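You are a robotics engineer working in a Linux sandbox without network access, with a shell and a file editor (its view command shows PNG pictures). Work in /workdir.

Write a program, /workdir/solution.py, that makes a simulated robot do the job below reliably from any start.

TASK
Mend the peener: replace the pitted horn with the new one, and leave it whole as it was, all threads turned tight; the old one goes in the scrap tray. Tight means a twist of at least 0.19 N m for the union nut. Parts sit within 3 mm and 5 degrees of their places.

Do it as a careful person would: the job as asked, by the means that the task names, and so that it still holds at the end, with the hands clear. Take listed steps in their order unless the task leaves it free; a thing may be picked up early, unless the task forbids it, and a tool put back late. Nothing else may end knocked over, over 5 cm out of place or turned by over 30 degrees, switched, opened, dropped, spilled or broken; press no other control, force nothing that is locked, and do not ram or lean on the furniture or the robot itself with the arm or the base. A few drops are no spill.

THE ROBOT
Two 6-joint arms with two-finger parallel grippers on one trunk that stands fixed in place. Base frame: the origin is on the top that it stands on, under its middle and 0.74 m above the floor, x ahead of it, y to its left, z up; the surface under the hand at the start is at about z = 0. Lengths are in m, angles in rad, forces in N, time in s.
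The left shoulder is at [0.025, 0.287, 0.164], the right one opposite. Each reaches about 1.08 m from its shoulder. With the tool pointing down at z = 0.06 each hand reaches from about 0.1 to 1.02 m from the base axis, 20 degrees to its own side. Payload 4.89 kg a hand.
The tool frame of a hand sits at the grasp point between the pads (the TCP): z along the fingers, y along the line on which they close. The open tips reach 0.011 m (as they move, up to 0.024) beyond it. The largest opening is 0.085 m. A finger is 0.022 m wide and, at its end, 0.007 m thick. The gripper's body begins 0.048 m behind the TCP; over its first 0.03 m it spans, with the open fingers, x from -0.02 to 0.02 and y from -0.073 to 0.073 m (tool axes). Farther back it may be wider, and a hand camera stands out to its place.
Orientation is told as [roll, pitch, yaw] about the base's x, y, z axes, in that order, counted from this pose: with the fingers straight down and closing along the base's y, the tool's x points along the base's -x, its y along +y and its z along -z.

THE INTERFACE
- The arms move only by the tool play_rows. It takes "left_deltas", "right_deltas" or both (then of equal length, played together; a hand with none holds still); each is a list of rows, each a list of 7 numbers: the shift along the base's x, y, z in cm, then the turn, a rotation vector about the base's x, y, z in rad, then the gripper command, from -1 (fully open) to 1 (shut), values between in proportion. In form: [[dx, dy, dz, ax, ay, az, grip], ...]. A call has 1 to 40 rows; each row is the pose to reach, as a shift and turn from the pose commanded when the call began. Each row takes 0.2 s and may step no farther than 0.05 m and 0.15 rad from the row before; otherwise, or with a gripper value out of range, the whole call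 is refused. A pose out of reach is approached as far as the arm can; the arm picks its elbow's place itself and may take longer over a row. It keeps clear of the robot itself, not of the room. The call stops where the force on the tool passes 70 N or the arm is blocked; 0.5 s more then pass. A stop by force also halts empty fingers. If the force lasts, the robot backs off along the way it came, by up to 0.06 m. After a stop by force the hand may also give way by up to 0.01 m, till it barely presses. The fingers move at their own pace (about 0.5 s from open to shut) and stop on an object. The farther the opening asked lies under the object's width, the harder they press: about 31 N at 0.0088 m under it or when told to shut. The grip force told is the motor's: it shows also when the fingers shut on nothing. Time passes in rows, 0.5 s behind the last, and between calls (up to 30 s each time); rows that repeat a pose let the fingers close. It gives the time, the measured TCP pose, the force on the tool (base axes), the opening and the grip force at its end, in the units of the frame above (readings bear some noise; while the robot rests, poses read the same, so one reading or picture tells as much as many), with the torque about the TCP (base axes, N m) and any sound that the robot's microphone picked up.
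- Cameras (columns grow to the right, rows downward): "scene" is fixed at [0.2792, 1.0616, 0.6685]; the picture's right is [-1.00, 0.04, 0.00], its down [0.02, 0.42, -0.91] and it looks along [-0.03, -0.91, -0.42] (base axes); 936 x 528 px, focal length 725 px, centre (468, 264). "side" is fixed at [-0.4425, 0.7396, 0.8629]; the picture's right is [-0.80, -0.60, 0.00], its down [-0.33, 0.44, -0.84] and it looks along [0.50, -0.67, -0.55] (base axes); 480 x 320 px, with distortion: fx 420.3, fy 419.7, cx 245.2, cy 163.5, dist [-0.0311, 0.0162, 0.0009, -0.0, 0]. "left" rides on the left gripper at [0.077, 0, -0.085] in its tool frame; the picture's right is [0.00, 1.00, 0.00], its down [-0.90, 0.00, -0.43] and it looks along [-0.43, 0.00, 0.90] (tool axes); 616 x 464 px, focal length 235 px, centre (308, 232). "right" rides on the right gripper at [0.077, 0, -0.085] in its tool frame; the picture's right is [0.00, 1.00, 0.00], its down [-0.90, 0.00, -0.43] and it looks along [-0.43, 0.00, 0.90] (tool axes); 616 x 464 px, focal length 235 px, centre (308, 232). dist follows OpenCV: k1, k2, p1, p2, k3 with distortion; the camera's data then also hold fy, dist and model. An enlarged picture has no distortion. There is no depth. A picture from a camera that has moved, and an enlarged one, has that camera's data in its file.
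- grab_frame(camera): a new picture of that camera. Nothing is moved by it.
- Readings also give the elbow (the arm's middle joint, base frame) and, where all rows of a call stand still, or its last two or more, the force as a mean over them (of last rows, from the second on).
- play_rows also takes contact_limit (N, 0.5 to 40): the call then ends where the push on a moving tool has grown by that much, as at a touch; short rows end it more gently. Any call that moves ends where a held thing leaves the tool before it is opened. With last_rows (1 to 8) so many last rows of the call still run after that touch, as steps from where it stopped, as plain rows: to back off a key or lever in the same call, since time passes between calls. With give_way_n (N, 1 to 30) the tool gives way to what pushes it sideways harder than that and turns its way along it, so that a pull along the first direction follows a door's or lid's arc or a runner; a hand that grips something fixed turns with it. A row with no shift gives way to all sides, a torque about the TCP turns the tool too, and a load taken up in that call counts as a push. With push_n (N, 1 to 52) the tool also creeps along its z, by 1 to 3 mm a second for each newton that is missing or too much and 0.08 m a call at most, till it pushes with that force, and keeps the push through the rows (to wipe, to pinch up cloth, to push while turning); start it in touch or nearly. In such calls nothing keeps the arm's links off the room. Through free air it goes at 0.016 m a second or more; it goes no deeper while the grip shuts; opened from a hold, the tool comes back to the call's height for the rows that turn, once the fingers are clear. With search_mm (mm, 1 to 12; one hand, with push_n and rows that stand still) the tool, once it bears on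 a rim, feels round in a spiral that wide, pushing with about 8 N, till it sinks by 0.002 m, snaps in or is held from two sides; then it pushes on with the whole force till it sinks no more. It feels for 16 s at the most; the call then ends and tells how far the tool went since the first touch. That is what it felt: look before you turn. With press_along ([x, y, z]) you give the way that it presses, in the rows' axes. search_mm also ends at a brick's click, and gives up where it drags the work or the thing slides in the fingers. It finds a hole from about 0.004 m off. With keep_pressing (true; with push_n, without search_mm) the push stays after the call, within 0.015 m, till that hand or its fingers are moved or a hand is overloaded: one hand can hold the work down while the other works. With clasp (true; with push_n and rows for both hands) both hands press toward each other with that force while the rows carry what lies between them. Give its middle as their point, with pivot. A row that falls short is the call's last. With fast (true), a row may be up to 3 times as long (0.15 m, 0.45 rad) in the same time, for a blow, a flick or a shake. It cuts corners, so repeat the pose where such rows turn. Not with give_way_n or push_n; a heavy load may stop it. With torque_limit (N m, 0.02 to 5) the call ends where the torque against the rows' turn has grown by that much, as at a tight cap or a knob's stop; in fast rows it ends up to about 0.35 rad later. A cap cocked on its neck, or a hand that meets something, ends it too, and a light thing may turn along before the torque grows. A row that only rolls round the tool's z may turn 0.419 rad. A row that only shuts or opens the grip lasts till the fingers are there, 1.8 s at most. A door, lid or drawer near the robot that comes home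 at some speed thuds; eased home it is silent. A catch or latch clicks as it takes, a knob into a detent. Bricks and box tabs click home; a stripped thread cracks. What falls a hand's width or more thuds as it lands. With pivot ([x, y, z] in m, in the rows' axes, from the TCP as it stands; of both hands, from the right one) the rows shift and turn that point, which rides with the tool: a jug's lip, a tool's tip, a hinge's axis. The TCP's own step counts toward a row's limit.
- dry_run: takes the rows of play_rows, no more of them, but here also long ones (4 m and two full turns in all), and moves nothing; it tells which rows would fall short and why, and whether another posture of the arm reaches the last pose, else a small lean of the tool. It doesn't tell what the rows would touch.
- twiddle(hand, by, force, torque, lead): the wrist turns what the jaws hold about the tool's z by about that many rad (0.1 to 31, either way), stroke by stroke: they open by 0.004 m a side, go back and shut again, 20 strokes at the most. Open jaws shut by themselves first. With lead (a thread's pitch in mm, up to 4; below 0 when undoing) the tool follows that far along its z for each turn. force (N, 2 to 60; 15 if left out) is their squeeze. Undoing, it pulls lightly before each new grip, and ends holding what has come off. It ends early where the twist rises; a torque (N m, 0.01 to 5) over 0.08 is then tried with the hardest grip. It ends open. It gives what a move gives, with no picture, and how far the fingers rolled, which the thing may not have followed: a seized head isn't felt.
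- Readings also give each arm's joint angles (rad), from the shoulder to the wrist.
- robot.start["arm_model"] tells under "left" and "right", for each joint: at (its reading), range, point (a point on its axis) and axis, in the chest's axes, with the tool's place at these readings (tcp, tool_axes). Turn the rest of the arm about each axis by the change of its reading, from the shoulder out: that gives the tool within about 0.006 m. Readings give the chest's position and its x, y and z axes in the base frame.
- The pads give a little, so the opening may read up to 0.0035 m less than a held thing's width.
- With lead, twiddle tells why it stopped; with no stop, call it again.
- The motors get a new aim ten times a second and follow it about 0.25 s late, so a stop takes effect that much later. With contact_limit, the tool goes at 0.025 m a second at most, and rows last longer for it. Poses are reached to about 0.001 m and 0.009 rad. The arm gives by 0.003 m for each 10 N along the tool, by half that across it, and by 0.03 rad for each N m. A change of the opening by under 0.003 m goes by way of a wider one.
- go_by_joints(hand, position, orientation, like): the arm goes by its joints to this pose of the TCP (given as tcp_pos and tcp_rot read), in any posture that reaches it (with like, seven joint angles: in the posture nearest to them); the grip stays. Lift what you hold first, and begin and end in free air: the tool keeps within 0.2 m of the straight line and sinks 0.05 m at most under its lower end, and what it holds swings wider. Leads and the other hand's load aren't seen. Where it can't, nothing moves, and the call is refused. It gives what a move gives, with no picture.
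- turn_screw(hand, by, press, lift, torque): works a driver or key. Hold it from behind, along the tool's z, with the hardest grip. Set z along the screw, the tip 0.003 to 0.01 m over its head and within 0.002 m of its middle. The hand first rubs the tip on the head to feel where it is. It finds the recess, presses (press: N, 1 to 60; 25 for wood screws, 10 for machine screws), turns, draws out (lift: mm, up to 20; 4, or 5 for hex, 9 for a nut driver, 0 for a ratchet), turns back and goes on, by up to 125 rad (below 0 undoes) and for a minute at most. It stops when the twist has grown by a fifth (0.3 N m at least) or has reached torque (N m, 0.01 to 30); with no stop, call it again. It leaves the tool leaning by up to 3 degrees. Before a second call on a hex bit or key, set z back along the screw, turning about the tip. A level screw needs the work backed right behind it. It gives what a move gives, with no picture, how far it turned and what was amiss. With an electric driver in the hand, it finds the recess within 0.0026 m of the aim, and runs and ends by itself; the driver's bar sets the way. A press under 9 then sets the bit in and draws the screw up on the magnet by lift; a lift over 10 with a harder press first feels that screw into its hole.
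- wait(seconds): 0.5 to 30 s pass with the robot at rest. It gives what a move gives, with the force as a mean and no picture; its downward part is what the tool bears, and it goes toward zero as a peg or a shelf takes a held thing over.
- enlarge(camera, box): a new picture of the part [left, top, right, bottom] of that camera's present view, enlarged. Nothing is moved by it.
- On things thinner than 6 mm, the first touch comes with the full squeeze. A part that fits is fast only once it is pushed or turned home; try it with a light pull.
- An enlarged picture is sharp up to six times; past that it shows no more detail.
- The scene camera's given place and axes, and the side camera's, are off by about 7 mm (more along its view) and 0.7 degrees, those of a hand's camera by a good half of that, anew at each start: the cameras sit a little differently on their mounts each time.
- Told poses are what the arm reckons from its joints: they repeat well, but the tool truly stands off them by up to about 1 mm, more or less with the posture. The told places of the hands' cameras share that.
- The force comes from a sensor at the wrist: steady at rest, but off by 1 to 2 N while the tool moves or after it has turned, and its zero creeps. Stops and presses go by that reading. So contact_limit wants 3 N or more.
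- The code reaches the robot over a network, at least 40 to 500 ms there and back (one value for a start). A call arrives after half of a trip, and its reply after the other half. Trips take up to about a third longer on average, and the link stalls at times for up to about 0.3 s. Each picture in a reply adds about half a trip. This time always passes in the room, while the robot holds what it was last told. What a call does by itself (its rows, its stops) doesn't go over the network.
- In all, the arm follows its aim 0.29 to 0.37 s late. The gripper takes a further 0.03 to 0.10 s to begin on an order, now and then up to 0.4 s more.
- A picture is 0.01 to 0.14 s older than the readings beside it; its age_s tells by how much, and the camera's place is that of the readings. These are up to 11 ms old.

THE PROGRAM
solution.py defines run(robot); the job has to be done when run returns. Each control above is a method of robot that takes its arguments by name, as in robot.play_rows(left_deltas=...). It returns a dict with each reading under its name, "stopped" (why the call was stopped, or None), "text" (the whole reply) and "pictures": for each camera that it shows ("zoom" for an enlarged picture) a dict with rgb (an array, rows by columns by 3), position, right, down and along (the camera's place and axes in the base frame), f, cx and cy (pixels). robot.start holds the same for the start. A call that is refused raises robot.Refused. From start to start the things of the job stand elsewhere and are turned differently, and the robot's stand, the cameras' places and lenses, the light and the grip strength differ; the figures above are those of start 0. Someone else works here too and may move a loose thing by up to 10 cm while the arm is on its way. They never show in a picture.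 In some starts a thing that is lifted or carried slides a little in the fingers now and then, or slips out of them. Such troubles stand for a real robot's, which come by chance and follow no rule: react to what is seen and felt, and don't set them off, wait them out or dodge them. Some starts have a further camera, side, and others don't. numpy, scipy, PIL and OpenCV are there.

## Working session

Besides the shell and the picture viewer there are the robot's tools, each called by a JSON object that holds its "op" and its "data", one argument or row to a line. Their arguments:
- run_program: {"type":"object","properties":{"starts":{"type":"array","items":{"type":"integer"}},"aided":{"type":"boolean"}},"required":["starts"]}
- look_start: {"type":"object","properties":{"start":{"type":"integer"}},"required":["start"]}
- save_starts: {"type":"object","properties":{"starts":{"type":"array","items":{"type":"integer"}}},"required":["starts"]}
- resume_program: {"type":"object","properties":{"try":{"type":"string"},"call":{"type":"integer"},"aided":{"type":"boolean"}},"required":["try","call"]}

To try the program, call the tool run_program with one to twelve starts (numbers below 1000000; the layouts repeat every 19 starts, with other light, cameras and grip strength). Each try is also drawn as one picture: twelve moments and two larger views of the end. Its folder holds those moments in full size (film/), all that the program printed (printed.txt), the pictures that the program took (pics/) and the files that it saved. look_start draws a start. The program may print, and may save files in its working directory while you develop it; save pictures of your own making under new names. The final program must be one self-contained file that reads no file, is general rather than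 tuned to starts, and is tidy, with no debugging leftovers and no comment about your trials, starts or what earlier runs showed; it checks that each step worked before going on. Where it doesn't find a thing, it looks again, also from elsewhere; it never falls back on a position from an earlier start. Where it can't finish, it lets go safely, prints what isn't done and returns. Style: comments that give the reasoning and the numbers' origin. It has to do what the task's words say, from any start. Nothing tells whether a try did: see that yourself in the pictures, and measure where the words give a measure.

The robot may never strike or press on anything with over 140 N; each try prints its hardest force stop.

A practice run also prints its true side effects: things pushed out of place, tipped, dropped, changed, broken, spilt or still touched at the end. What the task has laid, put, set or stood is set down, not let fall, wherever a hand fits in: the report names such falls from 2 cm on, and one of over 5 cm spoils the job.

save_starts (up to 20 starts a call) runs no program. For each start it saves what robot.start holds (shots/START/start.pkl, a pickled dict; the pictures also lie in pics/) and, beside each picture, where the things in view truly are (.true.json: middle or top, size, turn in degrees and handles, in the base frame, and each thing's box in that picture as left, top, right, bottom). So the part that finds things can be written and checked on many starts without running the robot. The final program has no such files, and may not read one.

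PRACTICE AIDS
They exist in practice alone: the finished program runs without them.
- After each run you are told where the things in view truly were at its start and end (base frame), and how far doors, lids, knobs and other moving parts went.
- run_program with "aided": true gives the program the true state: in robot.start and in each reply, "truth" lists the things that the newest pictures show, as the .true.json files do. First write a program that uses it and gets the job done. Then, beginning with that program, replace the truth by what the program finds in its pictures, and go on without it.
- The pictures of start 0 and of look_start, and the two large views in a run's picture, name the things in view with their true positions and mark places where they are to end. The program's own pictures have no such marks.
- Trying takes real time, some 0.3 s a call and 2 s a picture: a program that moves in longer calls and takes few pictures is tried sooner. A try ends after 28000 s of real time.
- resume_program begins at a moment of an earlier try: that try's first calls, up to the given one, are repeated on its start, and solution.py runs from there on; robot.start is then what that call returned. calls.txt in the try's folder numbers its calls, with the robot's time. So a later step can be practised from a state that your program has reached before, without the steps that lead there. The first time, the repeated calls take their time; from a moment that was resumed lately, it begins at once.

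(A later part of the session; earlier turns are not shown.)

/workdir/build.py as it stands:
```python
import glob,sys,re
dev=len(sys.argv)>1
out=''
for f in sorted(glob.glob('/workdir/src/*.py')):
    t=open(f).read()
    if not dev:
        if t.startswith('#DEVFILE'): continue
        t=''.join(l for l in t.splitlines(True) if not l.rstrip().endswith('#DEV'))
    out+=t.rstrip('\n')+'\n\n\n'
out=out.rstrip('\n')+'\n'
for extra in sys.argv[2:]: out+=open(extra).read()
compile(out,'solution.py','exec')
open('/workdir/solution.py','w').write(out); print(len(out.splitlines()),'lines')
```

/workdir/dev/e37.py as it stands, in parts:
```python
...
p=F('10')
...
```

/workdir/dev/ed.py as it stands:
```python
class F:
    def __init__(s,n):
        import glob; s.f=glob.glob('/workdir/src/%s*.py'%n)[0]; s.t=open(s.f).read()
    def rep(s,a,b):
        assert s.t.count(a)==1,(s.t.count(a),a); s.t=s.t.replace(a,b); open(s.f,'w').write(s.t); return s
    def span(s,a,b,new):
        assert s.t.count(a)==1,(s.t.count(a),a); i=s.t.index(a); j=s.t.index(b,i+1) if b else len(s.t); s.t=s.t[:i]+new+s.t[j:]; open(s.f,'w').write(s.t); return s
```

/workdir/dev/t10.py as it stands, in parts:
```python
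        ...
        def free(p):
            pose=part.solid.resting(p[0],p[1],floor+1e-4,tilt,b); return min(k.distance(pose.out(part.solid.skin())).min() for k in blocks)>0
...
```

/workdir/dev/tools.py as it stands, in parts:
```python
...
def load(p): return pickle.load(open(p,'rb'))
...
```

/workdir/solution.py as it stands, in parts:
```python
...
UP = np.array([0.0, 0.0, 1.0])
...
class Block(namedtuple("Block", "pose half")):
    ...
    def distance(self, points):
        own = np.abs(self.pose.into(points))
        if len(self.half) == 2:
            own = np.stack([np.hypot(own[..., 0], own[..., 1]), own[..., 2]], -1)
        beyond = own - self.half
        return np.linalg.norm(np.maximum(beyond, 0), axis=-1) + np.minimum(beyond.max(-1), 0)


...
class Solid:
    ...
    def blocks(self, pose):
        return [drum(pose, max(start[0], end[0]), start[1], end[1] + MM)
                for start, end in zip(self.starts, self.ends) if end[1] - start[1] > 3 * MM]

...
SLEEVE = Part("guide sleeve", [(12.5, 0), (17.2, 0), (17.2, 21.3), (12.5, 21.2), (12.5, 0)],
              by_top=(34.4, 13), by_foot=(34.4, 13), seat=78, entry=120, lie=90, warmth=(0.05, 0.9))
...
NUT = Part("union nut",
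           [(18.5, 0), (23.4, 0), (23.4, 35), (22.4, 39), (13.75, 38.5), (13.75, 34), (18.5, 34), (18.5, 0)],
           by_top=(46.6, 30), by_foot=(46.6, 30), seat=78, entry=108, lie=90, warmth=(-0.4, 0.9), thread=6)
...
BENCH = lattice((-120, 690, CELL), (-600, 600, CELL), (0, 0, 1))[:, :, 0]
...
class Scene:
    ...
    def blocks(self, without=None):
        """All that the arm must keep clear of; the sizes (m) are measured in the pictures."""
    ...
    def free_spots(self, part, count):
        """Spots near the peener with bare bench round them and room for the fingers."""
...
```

View /workdir/v/a.jpg

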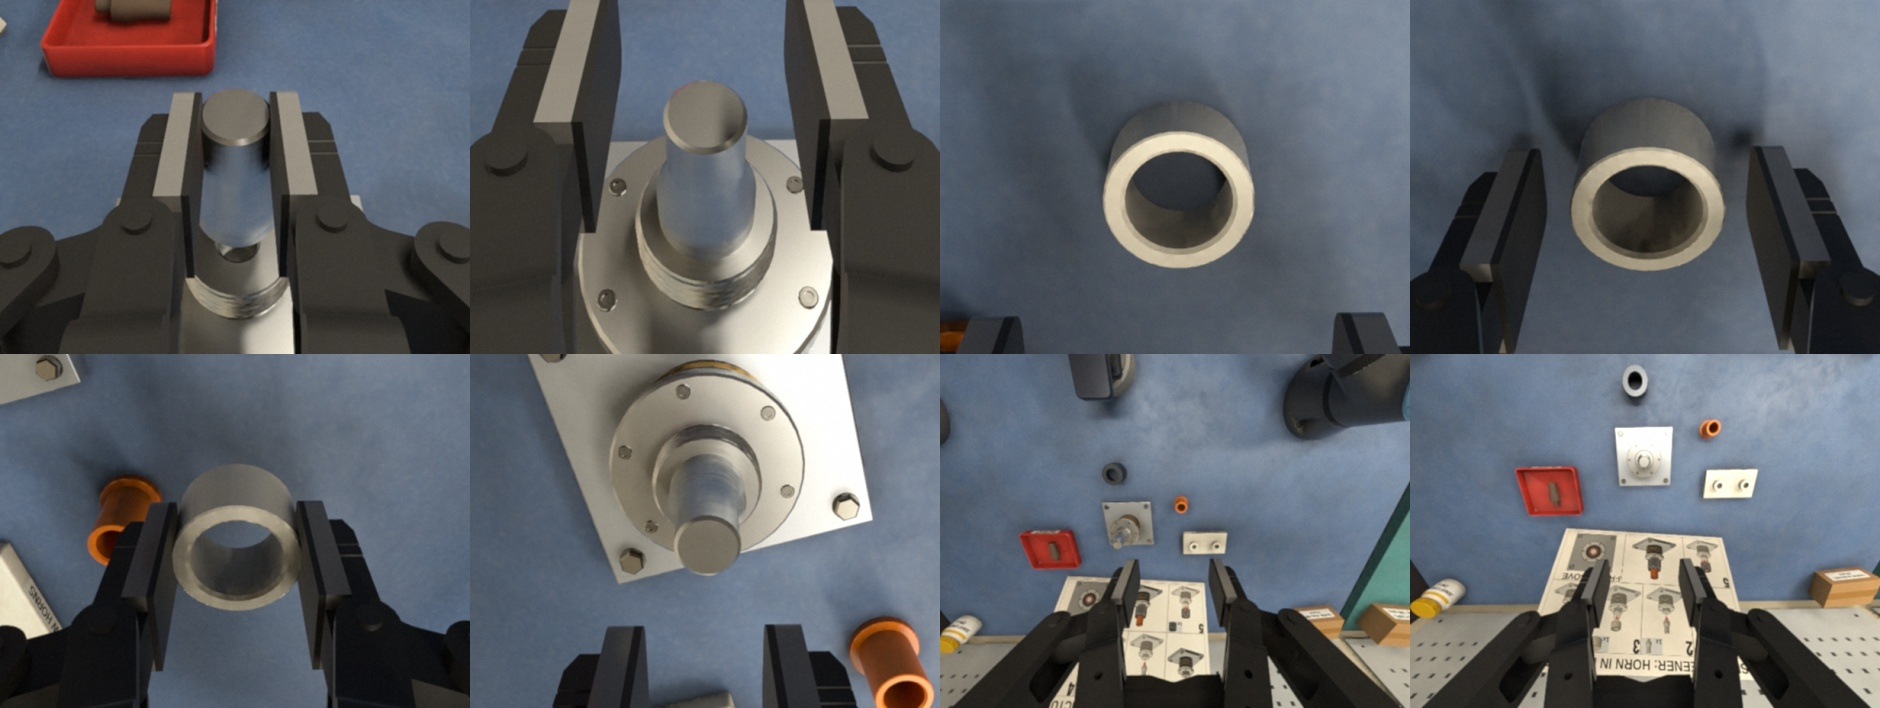

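```bash
cd /workdir && python3 - <<'EOF'
import glob,re
for d in sorted(glob.glob('runs/0*')):
    try: L=open(d+'/full.txt').read().split('\n')
    except: continue
    pe=None
    for i,l in enumerate(L):
        m=re.search(r'peener shift \[.*?\] \[(.*?)\]',l)
        if m: pe=[float(x) for x in m.group(1).split()]
        if l.startswith('TROUBLE') and ('slipped out' in l or 'no longer in the fingers' in l):
            rows=[x for x in L[:i] if x.startswith('   #')][-2:]
            pos=[[float(y) for y in re.search(r' t [\d.]+ \[(.*?)\]',x).group(1).split(',')] for x in rows]
            fin=None
            for k in range(i,len(L)):
                if 'measured' in L[k]: fin=L[k]
                if (L[k].startswith('==') and k>i+2 and fin) or L[k].startswith('  plan'): break
            if not pe: continue
            rel=lambda p:'(%.0f %.0f %.0f)'%((p[0]-pe[0])*100,(p[1]-pe[1])*100,p[2]*100)
            f=re.search(r'mid \[(.*?)\].*tilt ([\d.]+)',fin) if fin else None
            print(d[5:],' '.join(l.split()[1:6])[:28].ljust(28),'pe x %.2f'%pe[0],rel(pos[0]),'->',rel(pos[1]),' ended',f and (rel([float(x) for x in f.group(1).split()]),f.group(2)))
EOF
```

```text
012_start20 taking off the union nut     pe x 0.12 (0 0 19) -> (13 -5 11)  ended ('(13 -6 2)', '0.1')
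012_start26 putting on the new horn      pe x 0.32 (-13 21 11) -> (-3 4 17)  ended ('(-14 3 1)', '95.3')
013_start38 scrapping the pitted horn it pe x 0.18 (1 1 17) -> (7 -23 13)  ended None
013_start38 scrapping the pitted horn th pe x 0.18 (7 -23 13) -> (7 -23 13)  ended ('(7 16 3)', '13.7')
013_start51 taking off the guide sleeve  pe x 0.18 (1 2 19) -> (-8 -22 14)  ended None
013_start51 taking off the guide sleeve  pe x 0.18 (-8 -22 14) -> (-8 -22 14)  ended ('(-9 -25 1)', '0.5')
014_start102 putting on the shot chamber  pe x 0.33 (6 13 14) -> (-0 0 20)  ended ('(0 0 12)', '0.0')
014_start104 putting on the union nut     pe x 0.32 (-13 8 3) -> (-13 8 8)  ended ('(-14 8 2)', '0.2')
016_start114 taking off the union nut     pe x 0.18 (-6 -14 13) -> (-5 -14 9)  ended ('(-6 -14 2)', '0.1')
017_start51 taking off the union nut     pe x 0.18 (-0 0 22) -> (-6 -13 14)  ended ('(-6 -13 2)', '0.2')
017_start51 putting on the shot chamber  pe x 0.18 (-10 -22 3) -> (-10 -22 7)  ended ('(-5 -17 2)', '96.4')
018_start137 taking off the union nut     pe x 0.18 (11 -9 14) -> (11 -9 8)  ended ('(11 -9 2)', '0.3')
018_start137 putting on the union nut     pe x 0.18 (11 -9 3) -> (11 -9 13)  ended ('(1 -13 2)', '89.3')
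018_start137 putting on the union nut     pe x 0.18 (1 -13 4) -> (1 -13 13)  ended ('(-11 -19 2)', '89.9')
019_start137 taking off the shot chamber  pe x 0.18 (11 -1 14) -> (11 -1 9)  ended ('(11 1 2)', '97.3')
019_start137 putting on the guide sleeve  pe x 0.18 (-10 -31 4) -> (-10 -31 14)  ended ('(-0 -0 7)', '1.7')
019_start137 putting on the union nut     pe x 0.18 (11 0 14) -> (0 -0 21)  ended ('(17 -0 2)', '90.3')
020_start204 taking off the guide sleeve  pe x 0.32 (-0 -0 20) -> (-11 10 14)  ended ('(-11 10 1)', '0.2')
020_start204 putting on the new horn      pe x 0.32 (-0 22 7) -> (-0 22 16)  ended ('(7 24 1)', '95.9')
```

```bash
cd /workdir && cp solution.py dev/final_v1.py && cp -r src dev/src_v1 && cd dev && cat > e40.py <<'EOF'
from ed import F
s=F('30')
s.span('''    def free_spots(self, part, count):''','''        # Close to the mast and''','''    def free_spots(self, part, count):
        """Spots near the peener with bare bench round them and room for the fingers."""
        spots, bare = BENCH[::5, ::5].reshape(-1, 3), self.bare[::5, ::5].ravel()
        room = np.min([block.distance(spots + UP * 0.01) for block in self.blocks(part)[1:]] + [bare], 0)
        prices = np.linalg.norm(spots - self.peener.p - BERTHS.get(part, (-0.02, 0, 0)), axis=1)
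        prices += 3 * np.maximum(0.07 - room, 0) + 6 * np.maximum(0.05 - room, 0)
''')
s.rep('''BLUE, RED = (-0.5''','''# Sleeve and nut are plain rings that roll far once they tip. So they wait between the peener and
# the leaflet, away from the bench's open edge; the other parts leave that side free.
BERTHS = {SLEEVE: (0.12, 0.03, 0), NUT: (0.12, -0.05, 0)}
BLUE, RED = (-0.5''')
EOF
python3 e40.py && cd .. && python3 build.py dev && cd dev && (python3 mock.py 0 1 2 3 4 5 6 7 8 9 > /tmp/mock.txt 2>&1 & python3 mock.py 10 11 12 13 14 15 16 17 18 > /tmp/mock2.txt 2>&1; wait); python3 - <<'EOF'
import re,pickle,numpy as np
L=pickle.load(open('layouts.pkl','rb'))
for blk in (open('/tmp/mock.txt').read()+open('/tmp/mock2.txt').read()).split('======= ')[1:]:
    s=int(blk.split()[0]); c=np.array(L[s]['union nut']['centre'][:2])
    at=[np.round((np.array([float(x) for x in m.split()])[:2]-c)*100).astype(int).tolist() for m in re.findall(r'at mid \[(.*?)\]',blk)][:3]
    print(s,at,re.findall(r'plan .*? (l|r)\w+ ([\d.]+) lean (\d+)',blk)[1:4],re.findall('END \d+|FAIL.*|TROUBLE.*',blk))
EOF
```

```text
1764 lines
0 [[12, -5], [-5, -13], [12, 3]] [('l', '0.09', '0'), ('l', '0.18', '0'), ('l', '0.09', '0')] ['END 431']
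1 [[13, -5], [12, 4], [13, 11]] [('l', '0.06', '0'), ('l', '0.21', '0'), ('l', '0.19', '0')] ['END 461']
2 [[12, -5], [-5, -12], [11, 3]] [('l', '0.09', '0'), ('l', '0.18', '0'), ('l', '0.09', '0')] ['END 435']
3 [[11, -4], [-13, 1], [10, 2]] [('l', '0.19', '0'), ('l', '0.16', '0'), ('l', '0.18', '0')] ['END 425']
4 [[11, -5], [-2, -11], [11, 2]] [('l', '0.10', '0'), ('l', '0.21', '0'), ('l', '0.11', '0')] ['END 429']
5 [[12, -5], [12, 5], [16, 12]] [('l', '0.07', '0'), ('l', '0.20', '0'), ('l', '0.16', '0')] ['END 437']
6 [[12, -5], [-5, -12], [11, 2]] [('l', '0.06', '0'), ('l', '0.18', '0'), ('l', '0.15', '0')] ['END 428']
7 [[12, -5], [-13, 0], [12, 3]] [('l', '0.07', '0'), ('l', '0.15', '0'), ('l', '0.08', '0')] ['END 447']
8 [[11, -5], [-5, -13], [11, 3]] [('l', '0.12', '0'), ('l', '0.18', '0'), ('l', '0.13', '0')] ['END 433']
9 [[12, -5], [-13, 7], [12, 3]] [('l', '0.09', '0'), ('l', '0.18', '0'), ('l', '0.10', '0')] ['END 426']
10 [[11, -5], [-13, 0], [12, 4]] [('l', '0.11', '0'), ('l', '0.15', '0'), ('l', '0.09', '0')] ['END 426']
11 [[12, -5], [13, 5], [15, 12]] [('l', '0.07', '0'), ('l', '0.21', '0'), ('l', '0.17', '0')] ['END 434']
12 [[9, -9], [-13, -1], [11, 3]] [('l', '0.13', '0'), ('l', '0.15', '0'), ('l', '0.11', '0')] ['END 430']
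13 [[12, -5], [-5, -13], [12, 3]] [('l', '0.07', '0'), ('l', '0.18', '0'), ('l', '0.08', '0')] ['END 428']
14 [[12, -5], [-13, 0], [12, 3]] [('l', '0.08', '0'), ('l', '0.15', '0'), ('l', '0.10', '0')] ['END 427']
15 [[11, -4], [-13, -6], [11, 3]] [('l', '0.11', '0'), ('l', '0.17', '0'), ('l', '0.11', '0')] ['END 427']
16 [[8, -10], [-13, -6], [11, 4]] [('l', '0.16', '0'), ('l', '0.17', '0'), ('l', '0.11', '0')] ['END 428']
17 [[12, -5], [-13, 5], [12, 4]] [('l', '0.08', '0'), ('l', '0.15', '0'), ('l', '0.08', '0')] ['END 434']
18 [[9, -10], [10, 8], [11, 2]] [('l', '0.14', '0'), ('l', '0.25', '0'), ('l', '0.18', '0')] ['END 426']<stdin>:6: SyntaxWarning: invalid escape sequence '\d'
```

```bash
cd /workdir/dev && python3 - <<'EOF'
from ed import F
F('30').rep("(-0.02, 0, 0)","(-0.06, 0, 0)")
EOF
cd .. && python3 build.py dev && cd dev && (python3 mock.py 0 1 2 3 4 5 6 7 8 9 > /tmp/mock.txt 2>&1 & python3 mock.py 10 11 12 13 14 15 16 17 18 > /tmp/mock2.txt 2>&1; wait); cat > spots.py <<'EOF'
import re,pickle,numpy as np
L=pickle.load(open('layouts.pkl','rb'))
for blk in (open('/tmp/mock.txt').read()+open('/tmp/mock2.txt').read()).split('======= ')[1:]:
    s=int(blk.split()[0]); c=np.array(L[s]['union nut']['centre'][:2])
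    at=[np.round((np.array([float(x) for x in m.split()])[:2]-c)*100).astype(int).tolist() for m in re.findall(r'at mid \[(.*?)\]',blk)][:3]
    print(s,c,at,re.findall(r'END \d+|FAIL.*|TROUBLE.*',blk))
EOF
python3 spots.py
```

```text
1764 lines
0 [0.175 0.   ] [[12, -5], [-6, -13], [12, 3]] ['END 431']
1 [ 0.125 -0.05 ] [[13, -5], [12, 4], [13, 11]] ['END 461']
2 [0.225 0.05 ] [[12, -5], [-7, -12], [11, 3]] ['END 435']
3 [0.275 0.05 ] [[11, -4], [-13, 1], [10, 2]] ['END 425']
4 [0.175 0.15 ] [[11, -5], [-2, -11], [11, 2]] ['END 429']
5 [0.175 0.1  ] [[12, -5], [-1, -11], [12, 4]] ['END 435']
6 [0.225 0.05 ] [[12, -5], [-7, -12], [11, 2]] ['END 428']
7 [0.325 0.05 ] [[12, -5], [-13, 0], [12, 3]] ['END 447']
8 [ 0.225 -0.05 ] [[11, -5], [-8, -12], [11, 3]] ['END 433']
9 [0.325 0.   ] [[12, -5], [-13, 7], [12, 3]] ['END 426']
10 [0.275 0.1  ] [[11, -5], [-13, 0], [12, 4]] ['END 426']
11 [0.125 0.05 ] [[12, -5], [13, 5], [15, 12]] ['END 434']
12 [ 0.275 -0.05 ] [[9, -9], [-13, -1], [11, 3]] ['END 430']
13 [0.175 0.   ] [[12, -5], [-6, -13], [12, 3]] ['END 428']
14 [0.325 0.05 ] [[12, -5], [-13, 0], [12, 3]] ['END 427']
15 [0.275 0.   ] [[11, -4], [-13, -5], [11, 3]] ['END 427']
16 [0.275 0.   ] [[8, -10], [-13, -5], [11, 4]] ['END 428']
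17 [0.325 0.   ] [[12, -5], [-13, 0], [12, 4]] ['END 434']
18 [0.125 0.05 ] [[9, -10], [2, -11], [10, 8]] ['END 425']
```

{"op": "run_program", "data": {
  "starts": [226,229,220,201,202,203,207,215,218,230,227,2232],
  "aided": true
}}

```text
start 226: the program ran to its end; ended at 538 s after 290 calls; force stops 0; side effects: none; picture: runs/023_start226/film.png
truly, at the start (base frame, m): horn middle [0.325, -0.117, 0.011], turned 7.0 degrees; shot chamber middle [0.325, 0.0, 0.121], turned -90.0 degrees; union nut middle [0.325, 0.0, 0.092], turned -90.0 degrees; scrap tray top [0.395, -0.22, 0.004], turned -90.0 degrees; leaflet middle [0.609, -0.009, 0.133], turned -95.0 degrees; horn stand middle [0.385, 0.2, 0.015], turned -90.0 degrees; scrap tray middle [0.395, -0.22, 0.014], turned -90.0 degrees; grease tub middle [0.695, -0.61, 0.045], turned -105.0 degrees
truly, at the end (base frame, m): horn middle [0.325, 0.0, 0.093], turned -13.0 degrees; shot chamber middle [0.325, 0.0, 0.121], turned -89.0 degrees; union nut middle [0.325, 0.0, 0.092], turned 10.0 degrees; pitted horn middle [0.401, -0.218, 0.016], turned -46.0 degrees; scrap tray top [0.395, -0.22, 0.004], turned -90.0 degrees; scrap tray middle [0.395, -0.22, 0.014], turned -90.0 degrees; leaflet middle [0.609, -0.009, 0.133], turned -95.0 degrees
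The union nut is down, and has taken a twist of 0.32 N m.
The peener is mended, and the pitted horn is in the scrap tray.

start 229: the program ran to its end; ended at 696 s after 374 calls; force stops 0; side effects: none; picture: runs/023_start229/film.png
truly, at the start (base frame, m): horn middle [0.096, -0.204, 0.011], turned 177.0 degrees; shot chamber middle [0.125, -0.05, 0.121], turned -90.0 degrees; union nut middle [0.125, -0.05, 0.092], turned -90.0 degrees; scrap tray top [0.195, -0.27, 0.004], turned -90.0 degrees; leaflet middle [0.429, -0.06, 0.133], turned -83.0 degrees; grease tub middle [0.495, -0.66, 0.045], turned -105.0 degrees; horn stand middle [0.185, 0.15, 0.015], turned -90.0 degrees; scrap tray middle [0.195, -0.27, 0.014], turned -90.0 degrees
truly, at the end (base frame, m): horn middle [0.125, -0.05, 0.093], turned -4.0 degrees; shot chamber middle [0.125, -0.05, 0.121], turned -103.0 degrees; union nut middle [0.125, -0.05, 0.092], turned 7.0 degrees; pitted horn middle [0.19, -0.28, 0.016], turned 12.0 degrees; scrap tray top [0.195, -0.27, 0.004], turned -90.0 degrees; scrap tray middle [0.195, -0.27, 0.014], turned -90.0 degrees; leaflet middle [0.429, -0.06, 0.133], turned -83.0 degrees
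While putting on the new horn: the part has slipped out of the fingers.
The union nut is down, and has taken a twist of 0.36 N m.
The peener is mended, and the pitted horn is in the scrap tray.

start 220: the program ran to its end; ended at 544 s after 294 calls; force stops 0; side effects: none; picture: runs/023_start220/film.png
truly, at the start (base frame, m): horn middle [0.179, 0.066, 0.04], turned 170.0 degrees; shot chamber middle [0.125, 0.05, 0.121], turned -90.0 degrees; union nut middle [0.125, 0.05, 0.092], turned -90.0 degrees; scrap tray top [0.195, -0.17, 0.004], turned -90.0 degrees; leaflet middle [0.405, -0.078, 0.133], turned -99.0 degrees
truly, at the end (base frame, m): horn middle [0.125, 0.05, 0.093], turned 170.0 degrees; shot chamber middle [0.125, 0.05, 0.121], turned -104.0 degrees; union nut middle [0.125, 0.05, 0.092], turned 18.0 degrees; pitted horn middle [0.19, -0.184, 0.016], turned -169.0 degrees; scrap tray top [0.195, -0.17, 0.004], turned -90.0 degrees; scrap tray middle [0.195, -0.17, 0.014], turned -90.0 degrees; leaflet middle [0.405, -0.078, 0.133], turned -99.0 degrees
The union nut is down, and has taken a twist of 0.34 N m.
The peener is mended, and the pitted horn is in the scrap tray.

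start 201: the program ran to its end; ended at 630 s after 321 calls; force stops 0; side effects: none; picture: runs/023_start201/film.png
truly, at the start (base frame, m): horn middle [0.179, 0.066, 0.04], turned 170.0 degrees; shot chamber middle [0.125, 0.05, 0.121], turned -90.0 degrees; union nut middle [0.125, 0.05, 0.092], turned -90.0 degrees; scrap tray top [0.195, -0.17, 0.004], turned -90.0 degrees; leaflet middle [0.405, -0.078, 0.133], turned -99.0 degrees; sleeve carton middle [0.49, 0.63, 0.03], turned -83.0 degrees; horn stand middle [0.185, 0.25, 0.015], turned -90.0 degrees
truly, at the end (base frame, m): horn middle [0.125, 0.05, 0.093], turned 170.0 degrees; shot chamber middle [0.125, 0.049, 0.121], turned -90.0 degrees; union nut middle [0.125, 0.05, 0.092], turned 18.0 degrees; pitted horn middle [0.199, -0.184, 0.016], turned 14.0 degrees; scrap tray top [0.195, -0.17, 0.004], turned -90.0 degrees; scrap tray middle [0.195, -0.17, 0.014], turned -90.0 degrees; leaflet middle [0.405, -0.078, 0.133], turned -99.0 degrees
While scrapping the pitted horn: it isn't where it was.
The union nut is down, and has taken a twist of 0.32 N m.
The peener is mended, and the pitted horn is in the scrap tray.

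start 202: the program ran to its end; ended at 701 s after 383 calls; force stops 0; side effects: none; picture: runs/023_start202/film.png
truly, at the start (base frame, m): horn middle [0.267, -0.091, 0.04], turned 99.0 degrees; shot chamber middle [0.275, -0.05, 0.121], turned -90.0 degrees; union nut middle [0.275, -0.05, 0.092], turned -90.0 degrees; pitted horn middle [0.275, -0.05, 0.093], turned -90.0 degrees; scrap tray top [0.345, -0.27, 0.004], turned -90.0 degrees; leaflet middle [0.551, 0.039, 0.133], turned -99.0 degrees; horn stand middle [0.335, 0.15, 0.015], turned -90.0 degrees; scrap tray middle [0.345, -0.27, 0.014], turned -90.0 degrees
truly, at the end (base frame, m): shot chamber middle [0.275, -0.05, 0.121], turned 171.0 degrees; union nut middle [0.275, -0.05, 0.092], turned 26.0 degrees; pitted horn middle [0.357, -0.265, 0.016], turned -74.0 degrees; scrap tray top [0.345, -0.27, 0.004], turned -90.0 degrees; scrap tray middle [0.345, -0.27, 0.014], turned -90.0 degrees; leaflet middle [0.551, 0.039, 0.133], turned -99.0 degrees
While putting on the shot chamber: it is no longer in the fingers.
While putting on the shot chamber: the part has slipped out of the fingers.
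While putting on the union nut: the part has slipped out of the fingers.
The union nut is down, and has taken a twist of 0.30 N m.
The peener is mended, and the pitted horn is in the scrap tray.

start 203: the program ran to its end; ended at 494 s after 292 calls; force stops 0; side effects: none; picture: runs/023_start203/film.png
truly, at the start (base frame, m): horn middle [0.115, 0.133, 0.028], turned -161.0 degrees; shot chamber middle [0.175, 0.0, 0.121], turned -90.0 degrees; union nut middle [0.175, 0.0, 0.092], turned -90.0 degrees; scrap tray top [0.245, -0.22, 0.004], turned -90.0 degrees; leaflet middle [0.46, 0.001, 0.133], turned -83.0 degrees; grease tub middle [0.545, -0.61, 0.045], turned -105.0 degrees; scrap tray middle [0.245, -0.22, 0.014], turned -90.0 degrees
truly, at the end (base frame, m): horn middle [0.175, 0.0, 0.093], turned -161.0 degrees; shot chamber middle [0.175, 0.0, 0.121], turned -90.0 degrees; union nut middle [0.175, 0.0, 0.092], turned 14.0 degrees; pitted horn middle [0.243, -0.208, 0.015], turned -171.0 degrees; scrap tray top [0.245, -0.22, 0.004], turned -90.0 degrees; scrap tray middle [0.245, -0.22, 0.014], turned -90.0 degrees; leaflet middle [0.46, 0.001, 0.133], turned -83.0 degrees
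The union nut is down, and has taken a twist of 0.35 N m.
The peener is mended, and the pitted horn is in the scrap tray.

start 207: the program ran to its end; ended at 623 s after 292 calls; force stops 0; side effects: none; picture: runs/023_start207/film.png
truly, at the start (base frame, m): horn middle [0.325, -0.117, 0.011], turned 7.0 degrees; shot chamber middle [0.325, 0.0, 0.121], turned -90.0 degrees; union nut middle [0.325, 0.0, 0.092], turned -90.0 degrees; pitted horn middle [0.325, 0.0, 0.093], turned -90.0 degrees; scrap tray top [0.395, -0.22, 0.004], turned -90.0 degrees; leaflet middle [0.609, -0.009, 0.133], turned -95.0 degrees; grease tub middle [0.695, -0.61, 0.045], turned -105.0 degrees; horn stand middle [0.385, 0.2, 0.015], turned -90.0 degrees; scrap tray middle [0.395, -0.22, 0.014], turned -90.0 degrees
truly, at the end (base frame, m): horn middle [0.325, 0.0, 0.093], turned -11.0 degrees; shot chamber middle [0.325, 0.0, 0.121], turned -90.0 degrees; union nut middle [0.325, 0.0, 0.092], turned 9.0 degrees; pitted horn middle [0.407, -0.223, 0.016], turned 74.0 degrees; scrap tray top [0.395, -0.22, 0.004], turned -90.0 degrees; scrap tray middle [0.395, -0.22, 0.014], turned -90.0 degrees; leaflet middle [0.609, -0.009, 0.133], turned -95.0 degrees
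The union nut is down, and has taken a twist of 0.33 N m.
The peener is mended, and the pitted horn is in the scrap tray.

start 215: the program ran to its end; ended at 528 s after 301 calls; force stops 0; side effects: none; picture: runs/023_start215/film.png
truly, at the start (base frame, m): horn middle [0.353, 0.129, 0.028], turned 45.0 degrees; shot chamber middle [0.225, 0.05, 0.121], turned -90.0 degrees; union nut middle [0.225, 0.05, 0.092], turned -90.0 degrees; scrap tray top [0.295, -0.17, 0.004], turned -90.0 degrees; leaflet middle [0.51, 0.112, 0.133], turned -82.0 degrees; horn stand middle [0.285, 0.25, 0.015], turned -90.0 degrees
truly, at the end (base frame, m): horn middle [0.225, 0.05, 0.093], turned 45.0 degrees; shot chamber middle [0.225, 0.05, 0.121], turned -90.0 degrees; union nut middle [0.225, 0.05, 0.092], turned 20.0 degrees; pitted horn middle [0.298, -0.159, 0.016], turned -156.0 degrees; scrap tray top [0.295, -0.17, 0.004], turned -90.0 degrees; scrap tray middle [0.295, -0.17, 0.014], turned -90.0 degrees; leaflet middle [0.51, 0.112, 0.133], turned -82.0 degrees
The union nut is down, and has taken a twist of 0.34 N m.
The peener is mended, and the pitted horn is in the scrap tray.

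start 218: the program ran to its end; ended at 551 s after 302 calls; force stops 0; side effects: none; picture: runs/023_start218/film.png
truly, at the start (base frame, m): horn middle [0.235, -0.005, 0.028], turned 30.0 degrees; shot chamber middle [0.325, 0.0, 0.121], turned -90.0 degrees; union nut middle [0.325, 0.0, 0.092], turned -90.0 degrees; scrap tray top [0.395, -0.22, 0.004], turned -90.0 degrees; leaflet middle [0.603, -0.115, 0.133], turned -88.0 degrees; scrap tray middle [0.395, -0.22, 0.014], turned -90.0 degrees; horn stand middle [0.385, 0.2, 0.015], turned -90.0 degrees; grease tub middle [0.695, -0.61, 0.045], turned -105.0 degrees
truly, at the end (base frame, m): horn middle [0.325, 0.0, 0.093], turned 31.0 degrees; shot chamber middle [0.325, 0.0, 0.121], turned -90.0 degrees; union nut middle [0.325, 0.0, 0.092], turned 10.0 degrees; pitted horn middle [0.406, -0.215, 0.016], turned -74.0 degrees; scrap tray top [0.395, -0.22, 0.004], turned -90.0 degrees; scrap tray middle [0.395, -0.22, 0.014], turned -90.0 degrees; leaflet middle [0.603, -0.115, 0.133], turned -88.0 degrees
The union nut is down, and has taken a twist of 0.33 N m.
The peener is mended, and the pitted horn is in the scrap tray.

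start 230: the program ran to its end; ended at 521 s after 296 calls; force stops 0; side effects: none; picture: runs/023_start230/film.png
truly, at the start (base frame, m): horn middle [0.264, 0.176, 0.011], turned 61.0 degrees; shot chamber middle [0.225, 0.05, 0.121], turned -90.0 degrees; union nut middle [0.225, 0.05, 0.092], turned -90.0 degrees; scrap tray top [0.295, -0.17, 0.004], turned -90.0 degrees; leaflet middle [0.505, -0.043, 0.133], turned -87.0 degrees; scrap tray middle [0.295, -0.17, 0.014], turned -90.0 degrees
truly, at the end (base frame, m): horn middle [0.225, 0.05, 0.093], turned -86.0 degrees; shot chamber middle [0.225, 0.05, 0.121], turned -90.0 degrees; union nut middle [0.225, 0.05, 0.092], turned 18.0 degrees; pitted horn middle [0.294, -0.158, 0.015], turned -170.0 degrees; scrap tray top [0.295, -0.17, 0.004], turned -90.0 degrees; scrap tray middle [0.295, -0.17, 0.014], turned -90.0 degrees; leaflet middle [0.505, -0.043, 0.133], turned -87.0 degrees
The union nut is down, and has taken a twist of 0.34 N m.
The peener is mended, and the pitted horn is in the scrap tray.

start 227: the program ran to its end; ended at 503 s after 295 calls; force stops 0; side effects: none; picture: runs/023_start227/film.png
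truly, at the start (base frame, m): horn middle [0.132, 0.122, 0.028], turned 39.0 degrees; shot chamber middle [0.125, 0.05, 0.121], turned -90.0 degrees; union nut middle [0.125, 0.05, 0.092], turned -90.0 degrees; scrap tray top [0.195, -0.17, 0.004], turned -90.0 degrees; leaflet middle [0.376, -0.057, 0.133], turned -91.0 degrees; scrap tray middle [0.195, -0.17, 0.014], turned -90.0 degrees; horn stand middle [0.185, 0.25, 0.015], turned -90.0 degrees
truly, at the end (base frame, m): horn middle [0.125, 0.05, 0.093], turned 39.0 degrees; shot chamber middle [0.125, 0.051, 0.121], turned -79.0 degrees; union nut middle [0.125, 0.05, 0.092], turned 14.0 degrees; pitted horn middle [0.207, -0.17, 0.016], turned -57.0 degrees; scrap tray top [0.195, -0.17, 0.004], turned -90.0 degrees; scrap tray middle [0.195, -0.17, 0.014], turned -90.0 degrees; leaflet middle [0.376, -0.057, 0.133], turned -91.0 degrees
The union nut is down, and has taken a twist of 0.30 N m.
The peener is mended, and the pitted horn is in the scrap tray.

start 2232: the program ran to its end; ended at 475 s after 294 calls; force stops 0; side effects: none; picture: runs/023_start2232/film.png
truly, at the start (base frame, m): horn middle [0.235, -0.005, 0.028], turned 30.0 degrees; shot chamber middle [0.325, 0.0, 0.121], turned -90.0 degrees; union nut middle [0.325, 0.0, 0.092], turned -90.0 degrees; pitted horn middle [0.325, 0.0, 0.093], turned -90.0 degrees; scrap tray top [0.395, -0.22, 0.004], turned -90.0 degrees; leaflet middle [0.603, -0.115, 0.133], turned -88.0 degrees; scrap tray middle [0.395, -0.22, 0.014], turned -90.0 degrees; horn stand middle [0.385, 0.2, 0.015], turned -90.0 degrees
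truly, at the end (base frame, m): horn middle [0.325, 0.0, 0.093], turned 30.0 degrees; shot chamber middle [0.325, 0.0, 0.121], turned -90.0 degrees; union nut middle [0.325, 0.0, 0.092], turned 11.0 degrees; pitted horn middle [0.406, -0.215, 0.016], turned -75.0 degrees; scrap tray top [0.395, -0.22, 0.004], turned -90.0 degrees; scrap tray middle [0.395, -0.22, 0.014], turned -90.0 degrees; leaflet middle [0.603, -0.115, 0.133], turned -88.0 degrees
The union nut is down, and has taken a twist of 0.34 N m.
The peener is mended, and the pitted horn is in the scrap tray.
```

```bash
cd /workdir/dev && python3 - <<'EOF'
from ed import F
F('30').rep('''        prices = np.linalg.norm(spots - self.peener.p - BERTHS.get(part, (-0.06, 0, 0)), axis=1)
''','''        away = {each: np.linalg.norm(spots - self.peener.p - berth, axis=1) for each, berth in BERTHS.items()}
        prices = away.pop(part, np.linalg.norm(spots - self.peener.p, axis=1))
        prices += 4 * sum(np.maximum(0.08 - distance, 0) for distance in away.values())
''').rep('''        """Spots near the peener with bare bench round them and room for the fingers."""''',
'''        """(price, point) for spots near the peener with bare bench round them and room for the fingers."""''')
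EOF
cd .. && python3 build.py dev && cd dev && (python3 mock.py 0 1 2 3 4 5 6 7 8 9 > /tmp/mock.txt 2>&1 & python3 mock.py 10 11 12 13 14 15 16 17 18 > /tmp/mock2.txt 2>&1; wait); python3 spots.py; cd .. && python3 build.py && awk 'length>120' solution.py
```

```text
1766 lines
0 [0.175 0.   ] [[12, -5], [-5, -13], [12, 3]] ['END 431']
1 [ 0.125 -0.05 ] [[13, -5], [2, -11], [12, 4]] ['END 461']
2 [0.225 0.05 ] [[12, -5], [-5, -12], [11, 3]] ['END 435']
3 [0.275 0.05 ] [[11, -4], [-13, 1], [10, 3]] ['END 425']
4 [0.175 0.15 ] [[11, -5], [-2, -11], [11, 3]] ['END 430']
5 [0.175 0.1  ] [[12, -6], [-1, -11], [12, 4]] ['END 435']
6 [0.225 0.05 ] [[12, -5], [-5, -12], [11, 2]] ['END 428']
7 [0.325 0.05 ] [[12, -5], [2, 12], [12, 3]] ['END 447']
8 [ 0.225 -0.05 ] [[11, -5], [-5, -13], [11, 4]] ['END 433']
9 [0.325 0.   ] [[12, -5], [-12, 8], [12, 3]] ['END 426']
10 [0.275 0.1  ] [[11, -6], [-13, 0], [12, 4]] ['END 426']
11 [0.125 0.05 ] [[12, -5], [3, -10], [13, 5]] ['END 432']
12 [ 0.275 -0.05 ] [[9, -9], [-13, -1], [11, 4]] ['END 430']
13 [0.175 0.   ] [[12, -5], [-5, -13], [12, 3]] ['END 428']
14 [0.325 0.05 ] [[12, -5], [-13, 0], [12, 3]] ['END 427']
15 [0.275 0.   ] [[11, -5], [-5, -13], [11, 3]] ['END 427']
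16 [0.275 0.   ] [[8, -10], [-5, -13], [11, 4]] ['END 426']
17 [0.325 0.   ] [[12, -5], [-13, 0], [12, 4]] ['END 434']
18 [0.125 0.05 ] [[9, -10], [2, -11], [10, 8]] ['END 425']
1683 lines
```

{"op": "run_program", "data": {
  "starts": [304,305,306,307,308,309,310,311,312,313,314,315]
}}

```text
start 304: the program ran to its end; ended at 673 s after 353 calls; force stops 0; side effects: none; picture: runs/024_start304/film.png
truly, at the start (base frame, m): horn middle [0.083, -0.033, 0.028], turned -90.0 degrees; shot chamber middle [0.175, 0.0, 0.121], turned -90.0 degrees; union nut middle [0.175, 0.0, 0.092], turned -90.0 degrees; scrap tray top [0.245, -0.22, 0.004], turned -90.0 degrees; leaflet middle [0.452, 0.005, 0.133], turned -89.0 degrees; scrap tray middle [0.245, -0.22, 0.014], turned -90.0 degrees; grease tub middle [0.545, -0.61, 0.045], turned -105.0 degrees; horn stand middle [0.235, 0.2, 0.015], turned -90.0 degrees
truly, at the end (base frame, m): horn middle [0.175, 0.0, 0.093], turned -89.0 degrees; shot chamber middle [0.175, 0.0, 0.121], turned -91.0 degrees; union nut middle [0.175, 0.0, 0.092], turned 32.0 degrees; pitted horn middle [0.259, -0.247, 0.016], turned -122.0 degrees; scrap tray top [0.246, -0.227, 0.004], turned -91.0 degrees; scrap tray middle [0.246, -0.227, 0.014], turned -91.0 degrees; leaflet middle [0.452, 0.005, 0.133], turned -89.0 degrees
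While scrapping the pitted horn: it is no longer in the fingers.
While putting on the new horn: it is no longer in the fingers.
While putting on the union nut: it isn't where it was.
The union nut is down, and has taken a twist of 0.33 N m.
The peener is mended, and the pitted horn is in the scrap tray.

start 305: the program ran to its end; ended at 645 s after 343 calls; force stops 0; side effects: none; picture: runs/024_start305/film.png
truly, at the start (base frame, m): horn middle [0.096, -0.204, 0.011], turned 177.0 degrees; shot chamber middle [0.125, -0.05, 0.121], turned -90.0 degrees; union nut middle [0.125, -0.05, 0.092], turned -90.0 degrees; scrap tray top [0.195, -0.27, 0.004], turned -90.0 degrees; leaflet middle [0.429, -0.06, 0.133], turned -83.0 degrees; grease tub middle [0.495, -0.66, 0.045], turned -105.0 degrees
truly, at the end (base frame, m): horn middle [0.125, -0.05, 0.093], turned 177.0 degrees; shot chamber middle [0.125, -0.05, 0.121], turned -89.0 degrees; union nut middle [0.125, -0.05, 0.092], turned 21.0 degrees; pitted horn middle [0.19, -0.28, 0.016], turned 11.0 degrees; scrap tray top [0.195, -0.27, 0.004], turned -90.0 degrees; scrap tray middle [0.195, -0.27, 0.014], turned -90.0 degrees; leaflet middle [0.429, -0.06, 0.133], turned -83.0 degrees
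While putting on the union nut: the part has slipped out of the fingers.
The union nut is down, and has taken a twist of 0.31 N m.
The peener is mended, and the pitted horn is in the scrap tray.

start 306: the program ran to its end; ended at 481 s after 300 calls; force stops 0; side effects: none; picture: runs/024_start306/film.png
truly, at the start (base frame, m): horn middle [0.264, 0.176, 0.011], turned 61.0 degrees; shot chamber middle [0.225, 0.05, 0.121], turned -90.0 degrees; union nut middle [0.225, 0.05, 0.092], turned -90.0 degrees; scrap tray top [0.295, -0.17, 0.004], turned -90.0 degrees; leaflet middle [0.505, -0.043, 0.133], turned -87.0 degrees; scrap tray middle [0.295, -0.17, 0.014], turned -90.0 degrees; horn stand middle [0.183, 0.267, 0.015], turned -125.0 degrees
truly, at the end (base frame, m): horn middle [0.225, 0.05, 0.093], turned -87.0 degrees; shot chamber middle [0.226, 0.05, 0.121], turned -90.0 degrees; union nut middle [0.225, 0.05, 0.092], turned 9.0 degrees; pitted horn middle [0.295, -0.158, 0.016], turned -168.0 degrees; scrap tray top [0.295, -0.17, 0.004], turned -90.0 degrees; scrap tray middle [0.295, -0.17, 0.014], turned -90.0 degrees; leaflet middle [0.505, -0.043, 0.133], turned -87.0 degrees
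The union nut is down, and has taken a twist of 0.31 N m.
The peener is mended, and the pitted horn is in the scrap tray.

start 307: the program ran to its end; ended at 523 s after 298 calls; force stops 0; side effects: none; picture: runs/024_start307/film.png
truly, at the start (base frame, m): horn middle [0.338, -0.025, 0.028], turned 19.0 degrees; shot chamber middle [0.275, 0.05, 0.121], turned -90.0 degrees; union nut middle [0.275, 0.05, 0.092], turned -90.0 degrees; pitted horn middle [0.275, 0.05, 0.093], turned -90.0 degrees; scrap tray top [0.345, -0.17, 0.004], turned -90.0 degrees; leaflet middle [0.536, -0.048, 0.133], turned -83.0 degrees; scrap tray middle [0.345, -0.17, 0.014], turned -90.0 degrees; horn stand middle [0.335, 0.25, 0.015], turned -90.0 degrees
truly, at the end (base frame, m): horn middle [0.275, 0.05, 0.093], turned 19.0 degrees; shot chamber middle [0.275, 0.05, 0.121], turned -101.0 degrees; union nut middle [0.275, 0.05, 0.092], turned -33.0 degrees; pitted horn middle [0.358, -0.17, 0.015], turned -63.0 degrees; scrap tray top [0.345, -0.17, 0.004], turned -90.0 degrees; scrap tray middle [0.345, -0.17, 0.014], turned -90.0 degrees; leaflet middle [0.536, -0.048, 0.133], turned -83.0 degrees
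The union nut is down, and has taken a twist of 0.32 N m.
The peener is mended, and the pitted horn is in the scrap tray.

start 308: the program ran to its end; ended at 489 s after 295 calls; force stops 0; side effects: none; picture: runs/024_start308/film.png
truly, at the start (base frame, m): horn middle [0.293, 0.273, 0.028], turned 102.0 degrees; shot chamber middle [0.175, 0.15, 0.121], turned -90.0 degrees; union nut middle [0.175, 0.15, 0.092], turned -90.0 degrees; scrap tray top [0.245, -0.07, 0.004], turned -90.0 degrees; leaflet middle [0.442, 0.118, 0.133], turned -86.0 degrees; sleeve carton middle [0.54, 0.73, 0.03], turned -83.0 degrees; scrap tray middle [0.245, -0.07, 0.014], turned -90.0 degrees
truly, at the end (base frame, m): horn middle [0.175, 0.15, 0.093], turned 102.0 degrees; shot chamber middle [0.175, 0.149, 0.121], turned -90.0 degrees; union nut middle [0.175, 0.15, 0.092], turned 5.0 degrees; pitted horn middle [0.246, -0.06, 0.015], turned -154.0 degrees; scrap tray top [0.245, -0.07, 0.004], turned -90.0 degrees; scrap tray middle [0.245, -0.07, 0.014], turned -90.0 degrees; leaflet middle [0.442, 0.118, 0.133], turned -86.0 degrees
The union nut is down, and has taken a twist of 0.35 N m.
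The peener is mended, and the pitted horn is in the scrap tray.

start 309: the program ran to its end; ended at 503 s after 294 calls; force stops 0; side effects: none; picture: runs/024_start309/film.png
truly, at the start (base frame, m): horn middle [0.141, 0.228, 0.028], turned 103.0 degrees; shot chamber middle [0.175, 0.1, 0.121], turned -90.0 degrees; union nut middle [0.175, 0.1, 0.092], turned -90.0 degrees; scrap tray top [0.245, -0.12, 0.004], turned -90.0 degrees; leaflet middle [0.462, 0.021, 0.133], turned -101.0 degrees; sleeve carton middle [0.54, 0.68, 0.03], turned -83.0 degrees; scrap tray middle [0.245, -0.12, 0.014], turned -90.0 degrees; spare cap carton middle [0.54, 0.94, 0.04], turned -97.0 degrees
truly, at the end (base frame, m): horn middle [0.175, 0.1, 0.093], turned 103.0 degrees; shot chamber middle [0.175, 0.1, 0.121], turned -90.0 degrees; union nut middle [0.175, 0.1, 0.092], turned -33.0 degrees; pitted horn middle [0.243, -0.108, 0.016], turned -167.0 degrees; scrap tray top [0.245, -0.12, 0.004], turned -90.0 degrees; scrap tray middle [0.245, -0.12, 0.014], turned -90.0 degrees; leaflet middle [0.462, 0.021, 0.133], turned -101.0 degrees
The union nut is down, and has taken a twist of 0.31 N m.
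The peener is mended, and the pitted horn is in the scrap tray.

start 310: the program ran to its end; ended at 551 s after 297 calls; force stops 0; side effects: none; picture: runs/024_start310/film.png
truly, at the start (base frame, m): horn middle [0.353, 0.129, 0.028], turned 45.0 degrees; shot chamber middle [0.225, 0.05, 0.121], turned -90.0 degrees; union nut middle [0.225, 0.05, 0.092], turned -90.0 degrees; scrap tray top [0.295, -0.17, 0.004], turned -90.0 degrees; leaflet middle [0.51, 0.112, 0.133], turned -82.0 degrees; sleeve carton middle [0.59, 0.63, 0.03], turned -83.0 degrees; horn stand middle [0.285, 0.25, 0.015], turned -90.0 degrees
truly, at the end (base frame, m): horn middle [0.225, 0.05, 0.093], turned 46.0 degrees; shot chamber middle [0.225, 0.05, 0.121], turned -90.0 degrees; union nut middle [0.225, 0.05, 0.092], turned 19.0 degrees; pitted horn middle [0.295, -0.158, 0.016], turned -167.0 degrees; scrap tray top [0.295, -0.17, 0.004], turned -90.0 degrees; scrap tray middle [0.295, -0.17, 0.014], turned -90.0 degrees; leaflet middle [0.51, 0.112, 0.133], turned -82.0 degrees
The union nut is down, and has taken a twist of 0.34 N m.
The peener is mended, and the pitted horn is in the scrap tray.

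start 311: the program ran to its end; ended at 581 s after 301 calls; force stops 0; side effects: none; picture: runs/024_start311/film.png
truly, at the start (base frame, m): horn middle [0.197, 0.283, 0.012], turned 53.0 degrees; shot chamber middle [0.325, 0.05, 0.121], turned -90.0 degrees; union nut middle [0.325, 0.05, 0.092], turned -90.0 degrees; scrap tray top [0.395, -0.17, 0.004], turned -90.0 degrees; leaflet middle [0.615, 0.059, 0.133], turned -87.0 degrees; scrap tray middle [0.395, -0.17, 0.014], turned -90.0 degrees; horn stand middle [0.317, 0.295, 0.015], turned -79.0 degrees
truly, at the end (base frame, m): horn middle [0.325, 0.05, 0.093], turned 5.0 degrees; shot chamber middle [0.325, 0.05, 0.121], turned -91.0 degrees; union nut middle [0.325, 0.05, 0.092], turned 27.0 degrees; pitted horn middle [0.406, -0.168, 0.016], turned -79.0 degrees; scrap tray top [0.395, -0.17, 0.004], turned -90.0 degrees; scrap tray middle [0.395, -0.17, 0.014], turned -90.0 degrees; leaflet middle [0.615, 0.059, 0.133], turned -87.0 degrees
The union nut is down, and has taken a twist of 0.30 N m.
The peener is mended, and the pitted horn is in the scrap tray.

start 312: the program ran to its end; ended at 555 s after 307 calls; force stops 0; side effects: none; picture: runs/024_start312/film.png
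truly, at the start (base frame, m): horn middle [0.277, 0.19, 0.011], turned 98.0 degrees; shot chamber middle [0.225, -0.05, 0.121], turned -90.0 degrees; union nut middle [0.225, -0.05, 0.092], turned -90.0 degrees; scrap tray top [0.295, -0.27, 0.004], turned -90.0 degrees; leaflet middle [0.485, 0.004, 0.133], turned -88.0 degrees; scrap tray middle [0.295, -0.27, 0.014], turned -90.0 degrees
truly, at the end (base frame, m): horn middle [0.225, -0.05, 0.093], turned -47.0 degrees; shot chamber middle [0.225, -0.049, 0.121], turned -99.0 degrees; union nut middle [0.225, -0.05, 0.092], turned 26.0 degrees; pitted horn middle [0.288, -0.28, 0.016], turned 11.0 degrees; scrap tray top [0.295, -0.27, 0.004], turned -90.0 degrees; scrap tray middle [0.295, -0.27, 0.014], turned -90.0 degrees; leaflet middle [0.485, 0.004, 0.133], turned -88.0 degrees
The union nut is down, and has taken a twist of 0.33 N m.
The peener is mended, and the pitted horn is in the scrap tray.

start 313: the program ran to its end; ended at 525 s after 296 calls; force stops 0; side effects: none; picture: runs/024_start313/film.png
truly, at the start (base frame, m): horn middle [0.235, -0.005, 0.028], turned 30.0 degrees; shot chamber middle [0.325, 0.0, 0.121], turned -90.0 degrees; union nut middle [0.325, 0.0, 0.092], turned -90.0 degrees; scrap tray top [0.395, -0.22, 0.004], turned -90.0 degrees; leaflet middle [0.603, -0.115, 0.133], turned -88.0 degrees; horn stand middle [0.385, 0.2, 0.015], turned -90.0 degrees; scrap tray middle [0.395, -0.22, 0.014], turned -90.0 degrees; sleeve carton middle [0.69, 0.58, 0.03], turned -83.0 degrees
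truly, at the end (base frame, m): horn middle [0.325, 0.0, 0.093], turned 30.0 degrees; shot chamber middle [0.325, -0.001, 0.121], turned -89.0 degrees; union nut middle [0.325, 0.0, 0.092], turned 11.0 degrees; pitted horn middle [0.396, -0.206, 0.016], turned 17.0 degrees; scrap tray top [0.395, -0.22, 0.004], turned -90.0 degrees; scrap tray middle [0.395, -0.22, 0.014], turned -90.0 degrees; leaflet middle [0.603, -0.115, 0.133], turned -88.0 degrees
The union nut is down, and has taken a twist of 0.32 N m.
The peener is mended, and the pitted horn is in the scrap tray.

start 314: the program ran to its end; ended at 514 s after 303 calls; force stops 0; side effects: none; picture: runs/024_start314/film.png
truly, at the start (base frame, m): horn middle [0.36, 0.222, 0.028], turned -132.0 degrees; shot chamber middle [0.275, 0.1, 0.121], turned -90.0 degrees; union nut middle [0.275, 0.1, 0.092], turned -90.0 degrees; scrap tray top [0.345, -0.12, 0.004], turned -90.0 degrees; leaflet middle [0.544, 0.082, 0.133], turned -99.0 degrees; horn stand middle [0.335, 0.3, 0.015], turned -90.0 degrees; sleeve carton middle [0.64, 0.68, 0.03], turned -83.0 degrees; scrap tray middle [0.345, -0.12, 0.014], turned -90.0 degrees
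truly, at the end (base frame, m): horn middle [0.275, 0.1, 0.093], turned -162.0 degrees; shot chamber middle [0.275, 0.101, 0.121], turned -90.0 degrees; union nut middle [0.275, 0.1, 0.092], turned 24.0 degrees; pitted horn middle [0.344, -0.11, 0.015], turned 26.0 degrees; scrap tray top [0.345, -0.12, 0.004], turned -90.0 degrees; scrap tray middle [0.345, -0.12, 0.014], turned -90.0 degrees; leaflet middle [0.544, 0.082, 0.133], turned -99.0 degrees
The union nut is down, and has taken a twist of 0.32 N m.
The peener is mended, and the pitted horn is in the scrap tray.

start 315: the program ran to its end; ended at 549 s after 298 calls; force stops 0; side effects: none; picture: runs/024_start315/film.png
truly, at the start (base frame, m): horn middle [0.179, 0.066, 0.04], turned 170.0 degrees; shot chamber middle [0.125, 0.05, 0.121], turned -90.0 degrees; union nut middle [0.125, 0.05, 0.092], turned -90.0 degrees; scrap tray top [0.195, -0.17, 0.004], turned -90.0 degrees; leaflet middle [0.405, -0.078, 0.133], turned -99.0 degrees; sleeve carton middle [0.49, 0.63, 0.03], turned -83.0 degrees; horn stand middle [0.185, 0.25, 0.015], turned -90.0 degrees
truly, at the end (base frame, m): horn middle [0.125, 0.05, 0.093], turned 170.0 degrees; shot chamber middle [0.125, 0.049, 0.121], turned -90.0 degrees; union nut middle [0.125, 0.05, 0.092], turned 18.0 degrees; pitted horn middle [0.194, -0.183, 0.016], turned 162.0 degrees; scrap tray top [0.195, -0.17, 0.004], turned -90.0 degrees; scrap tray middle [0.195, -0.17, 0.014], turned -90.0 degrees; leaflet middle [0.405, -0.078, 0.133], turned -99.0 degrees
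The union nut is down, and has taken a twist of 0.33 N m.
The peener is mended, and the pitted horn is in the scrap tray.
```

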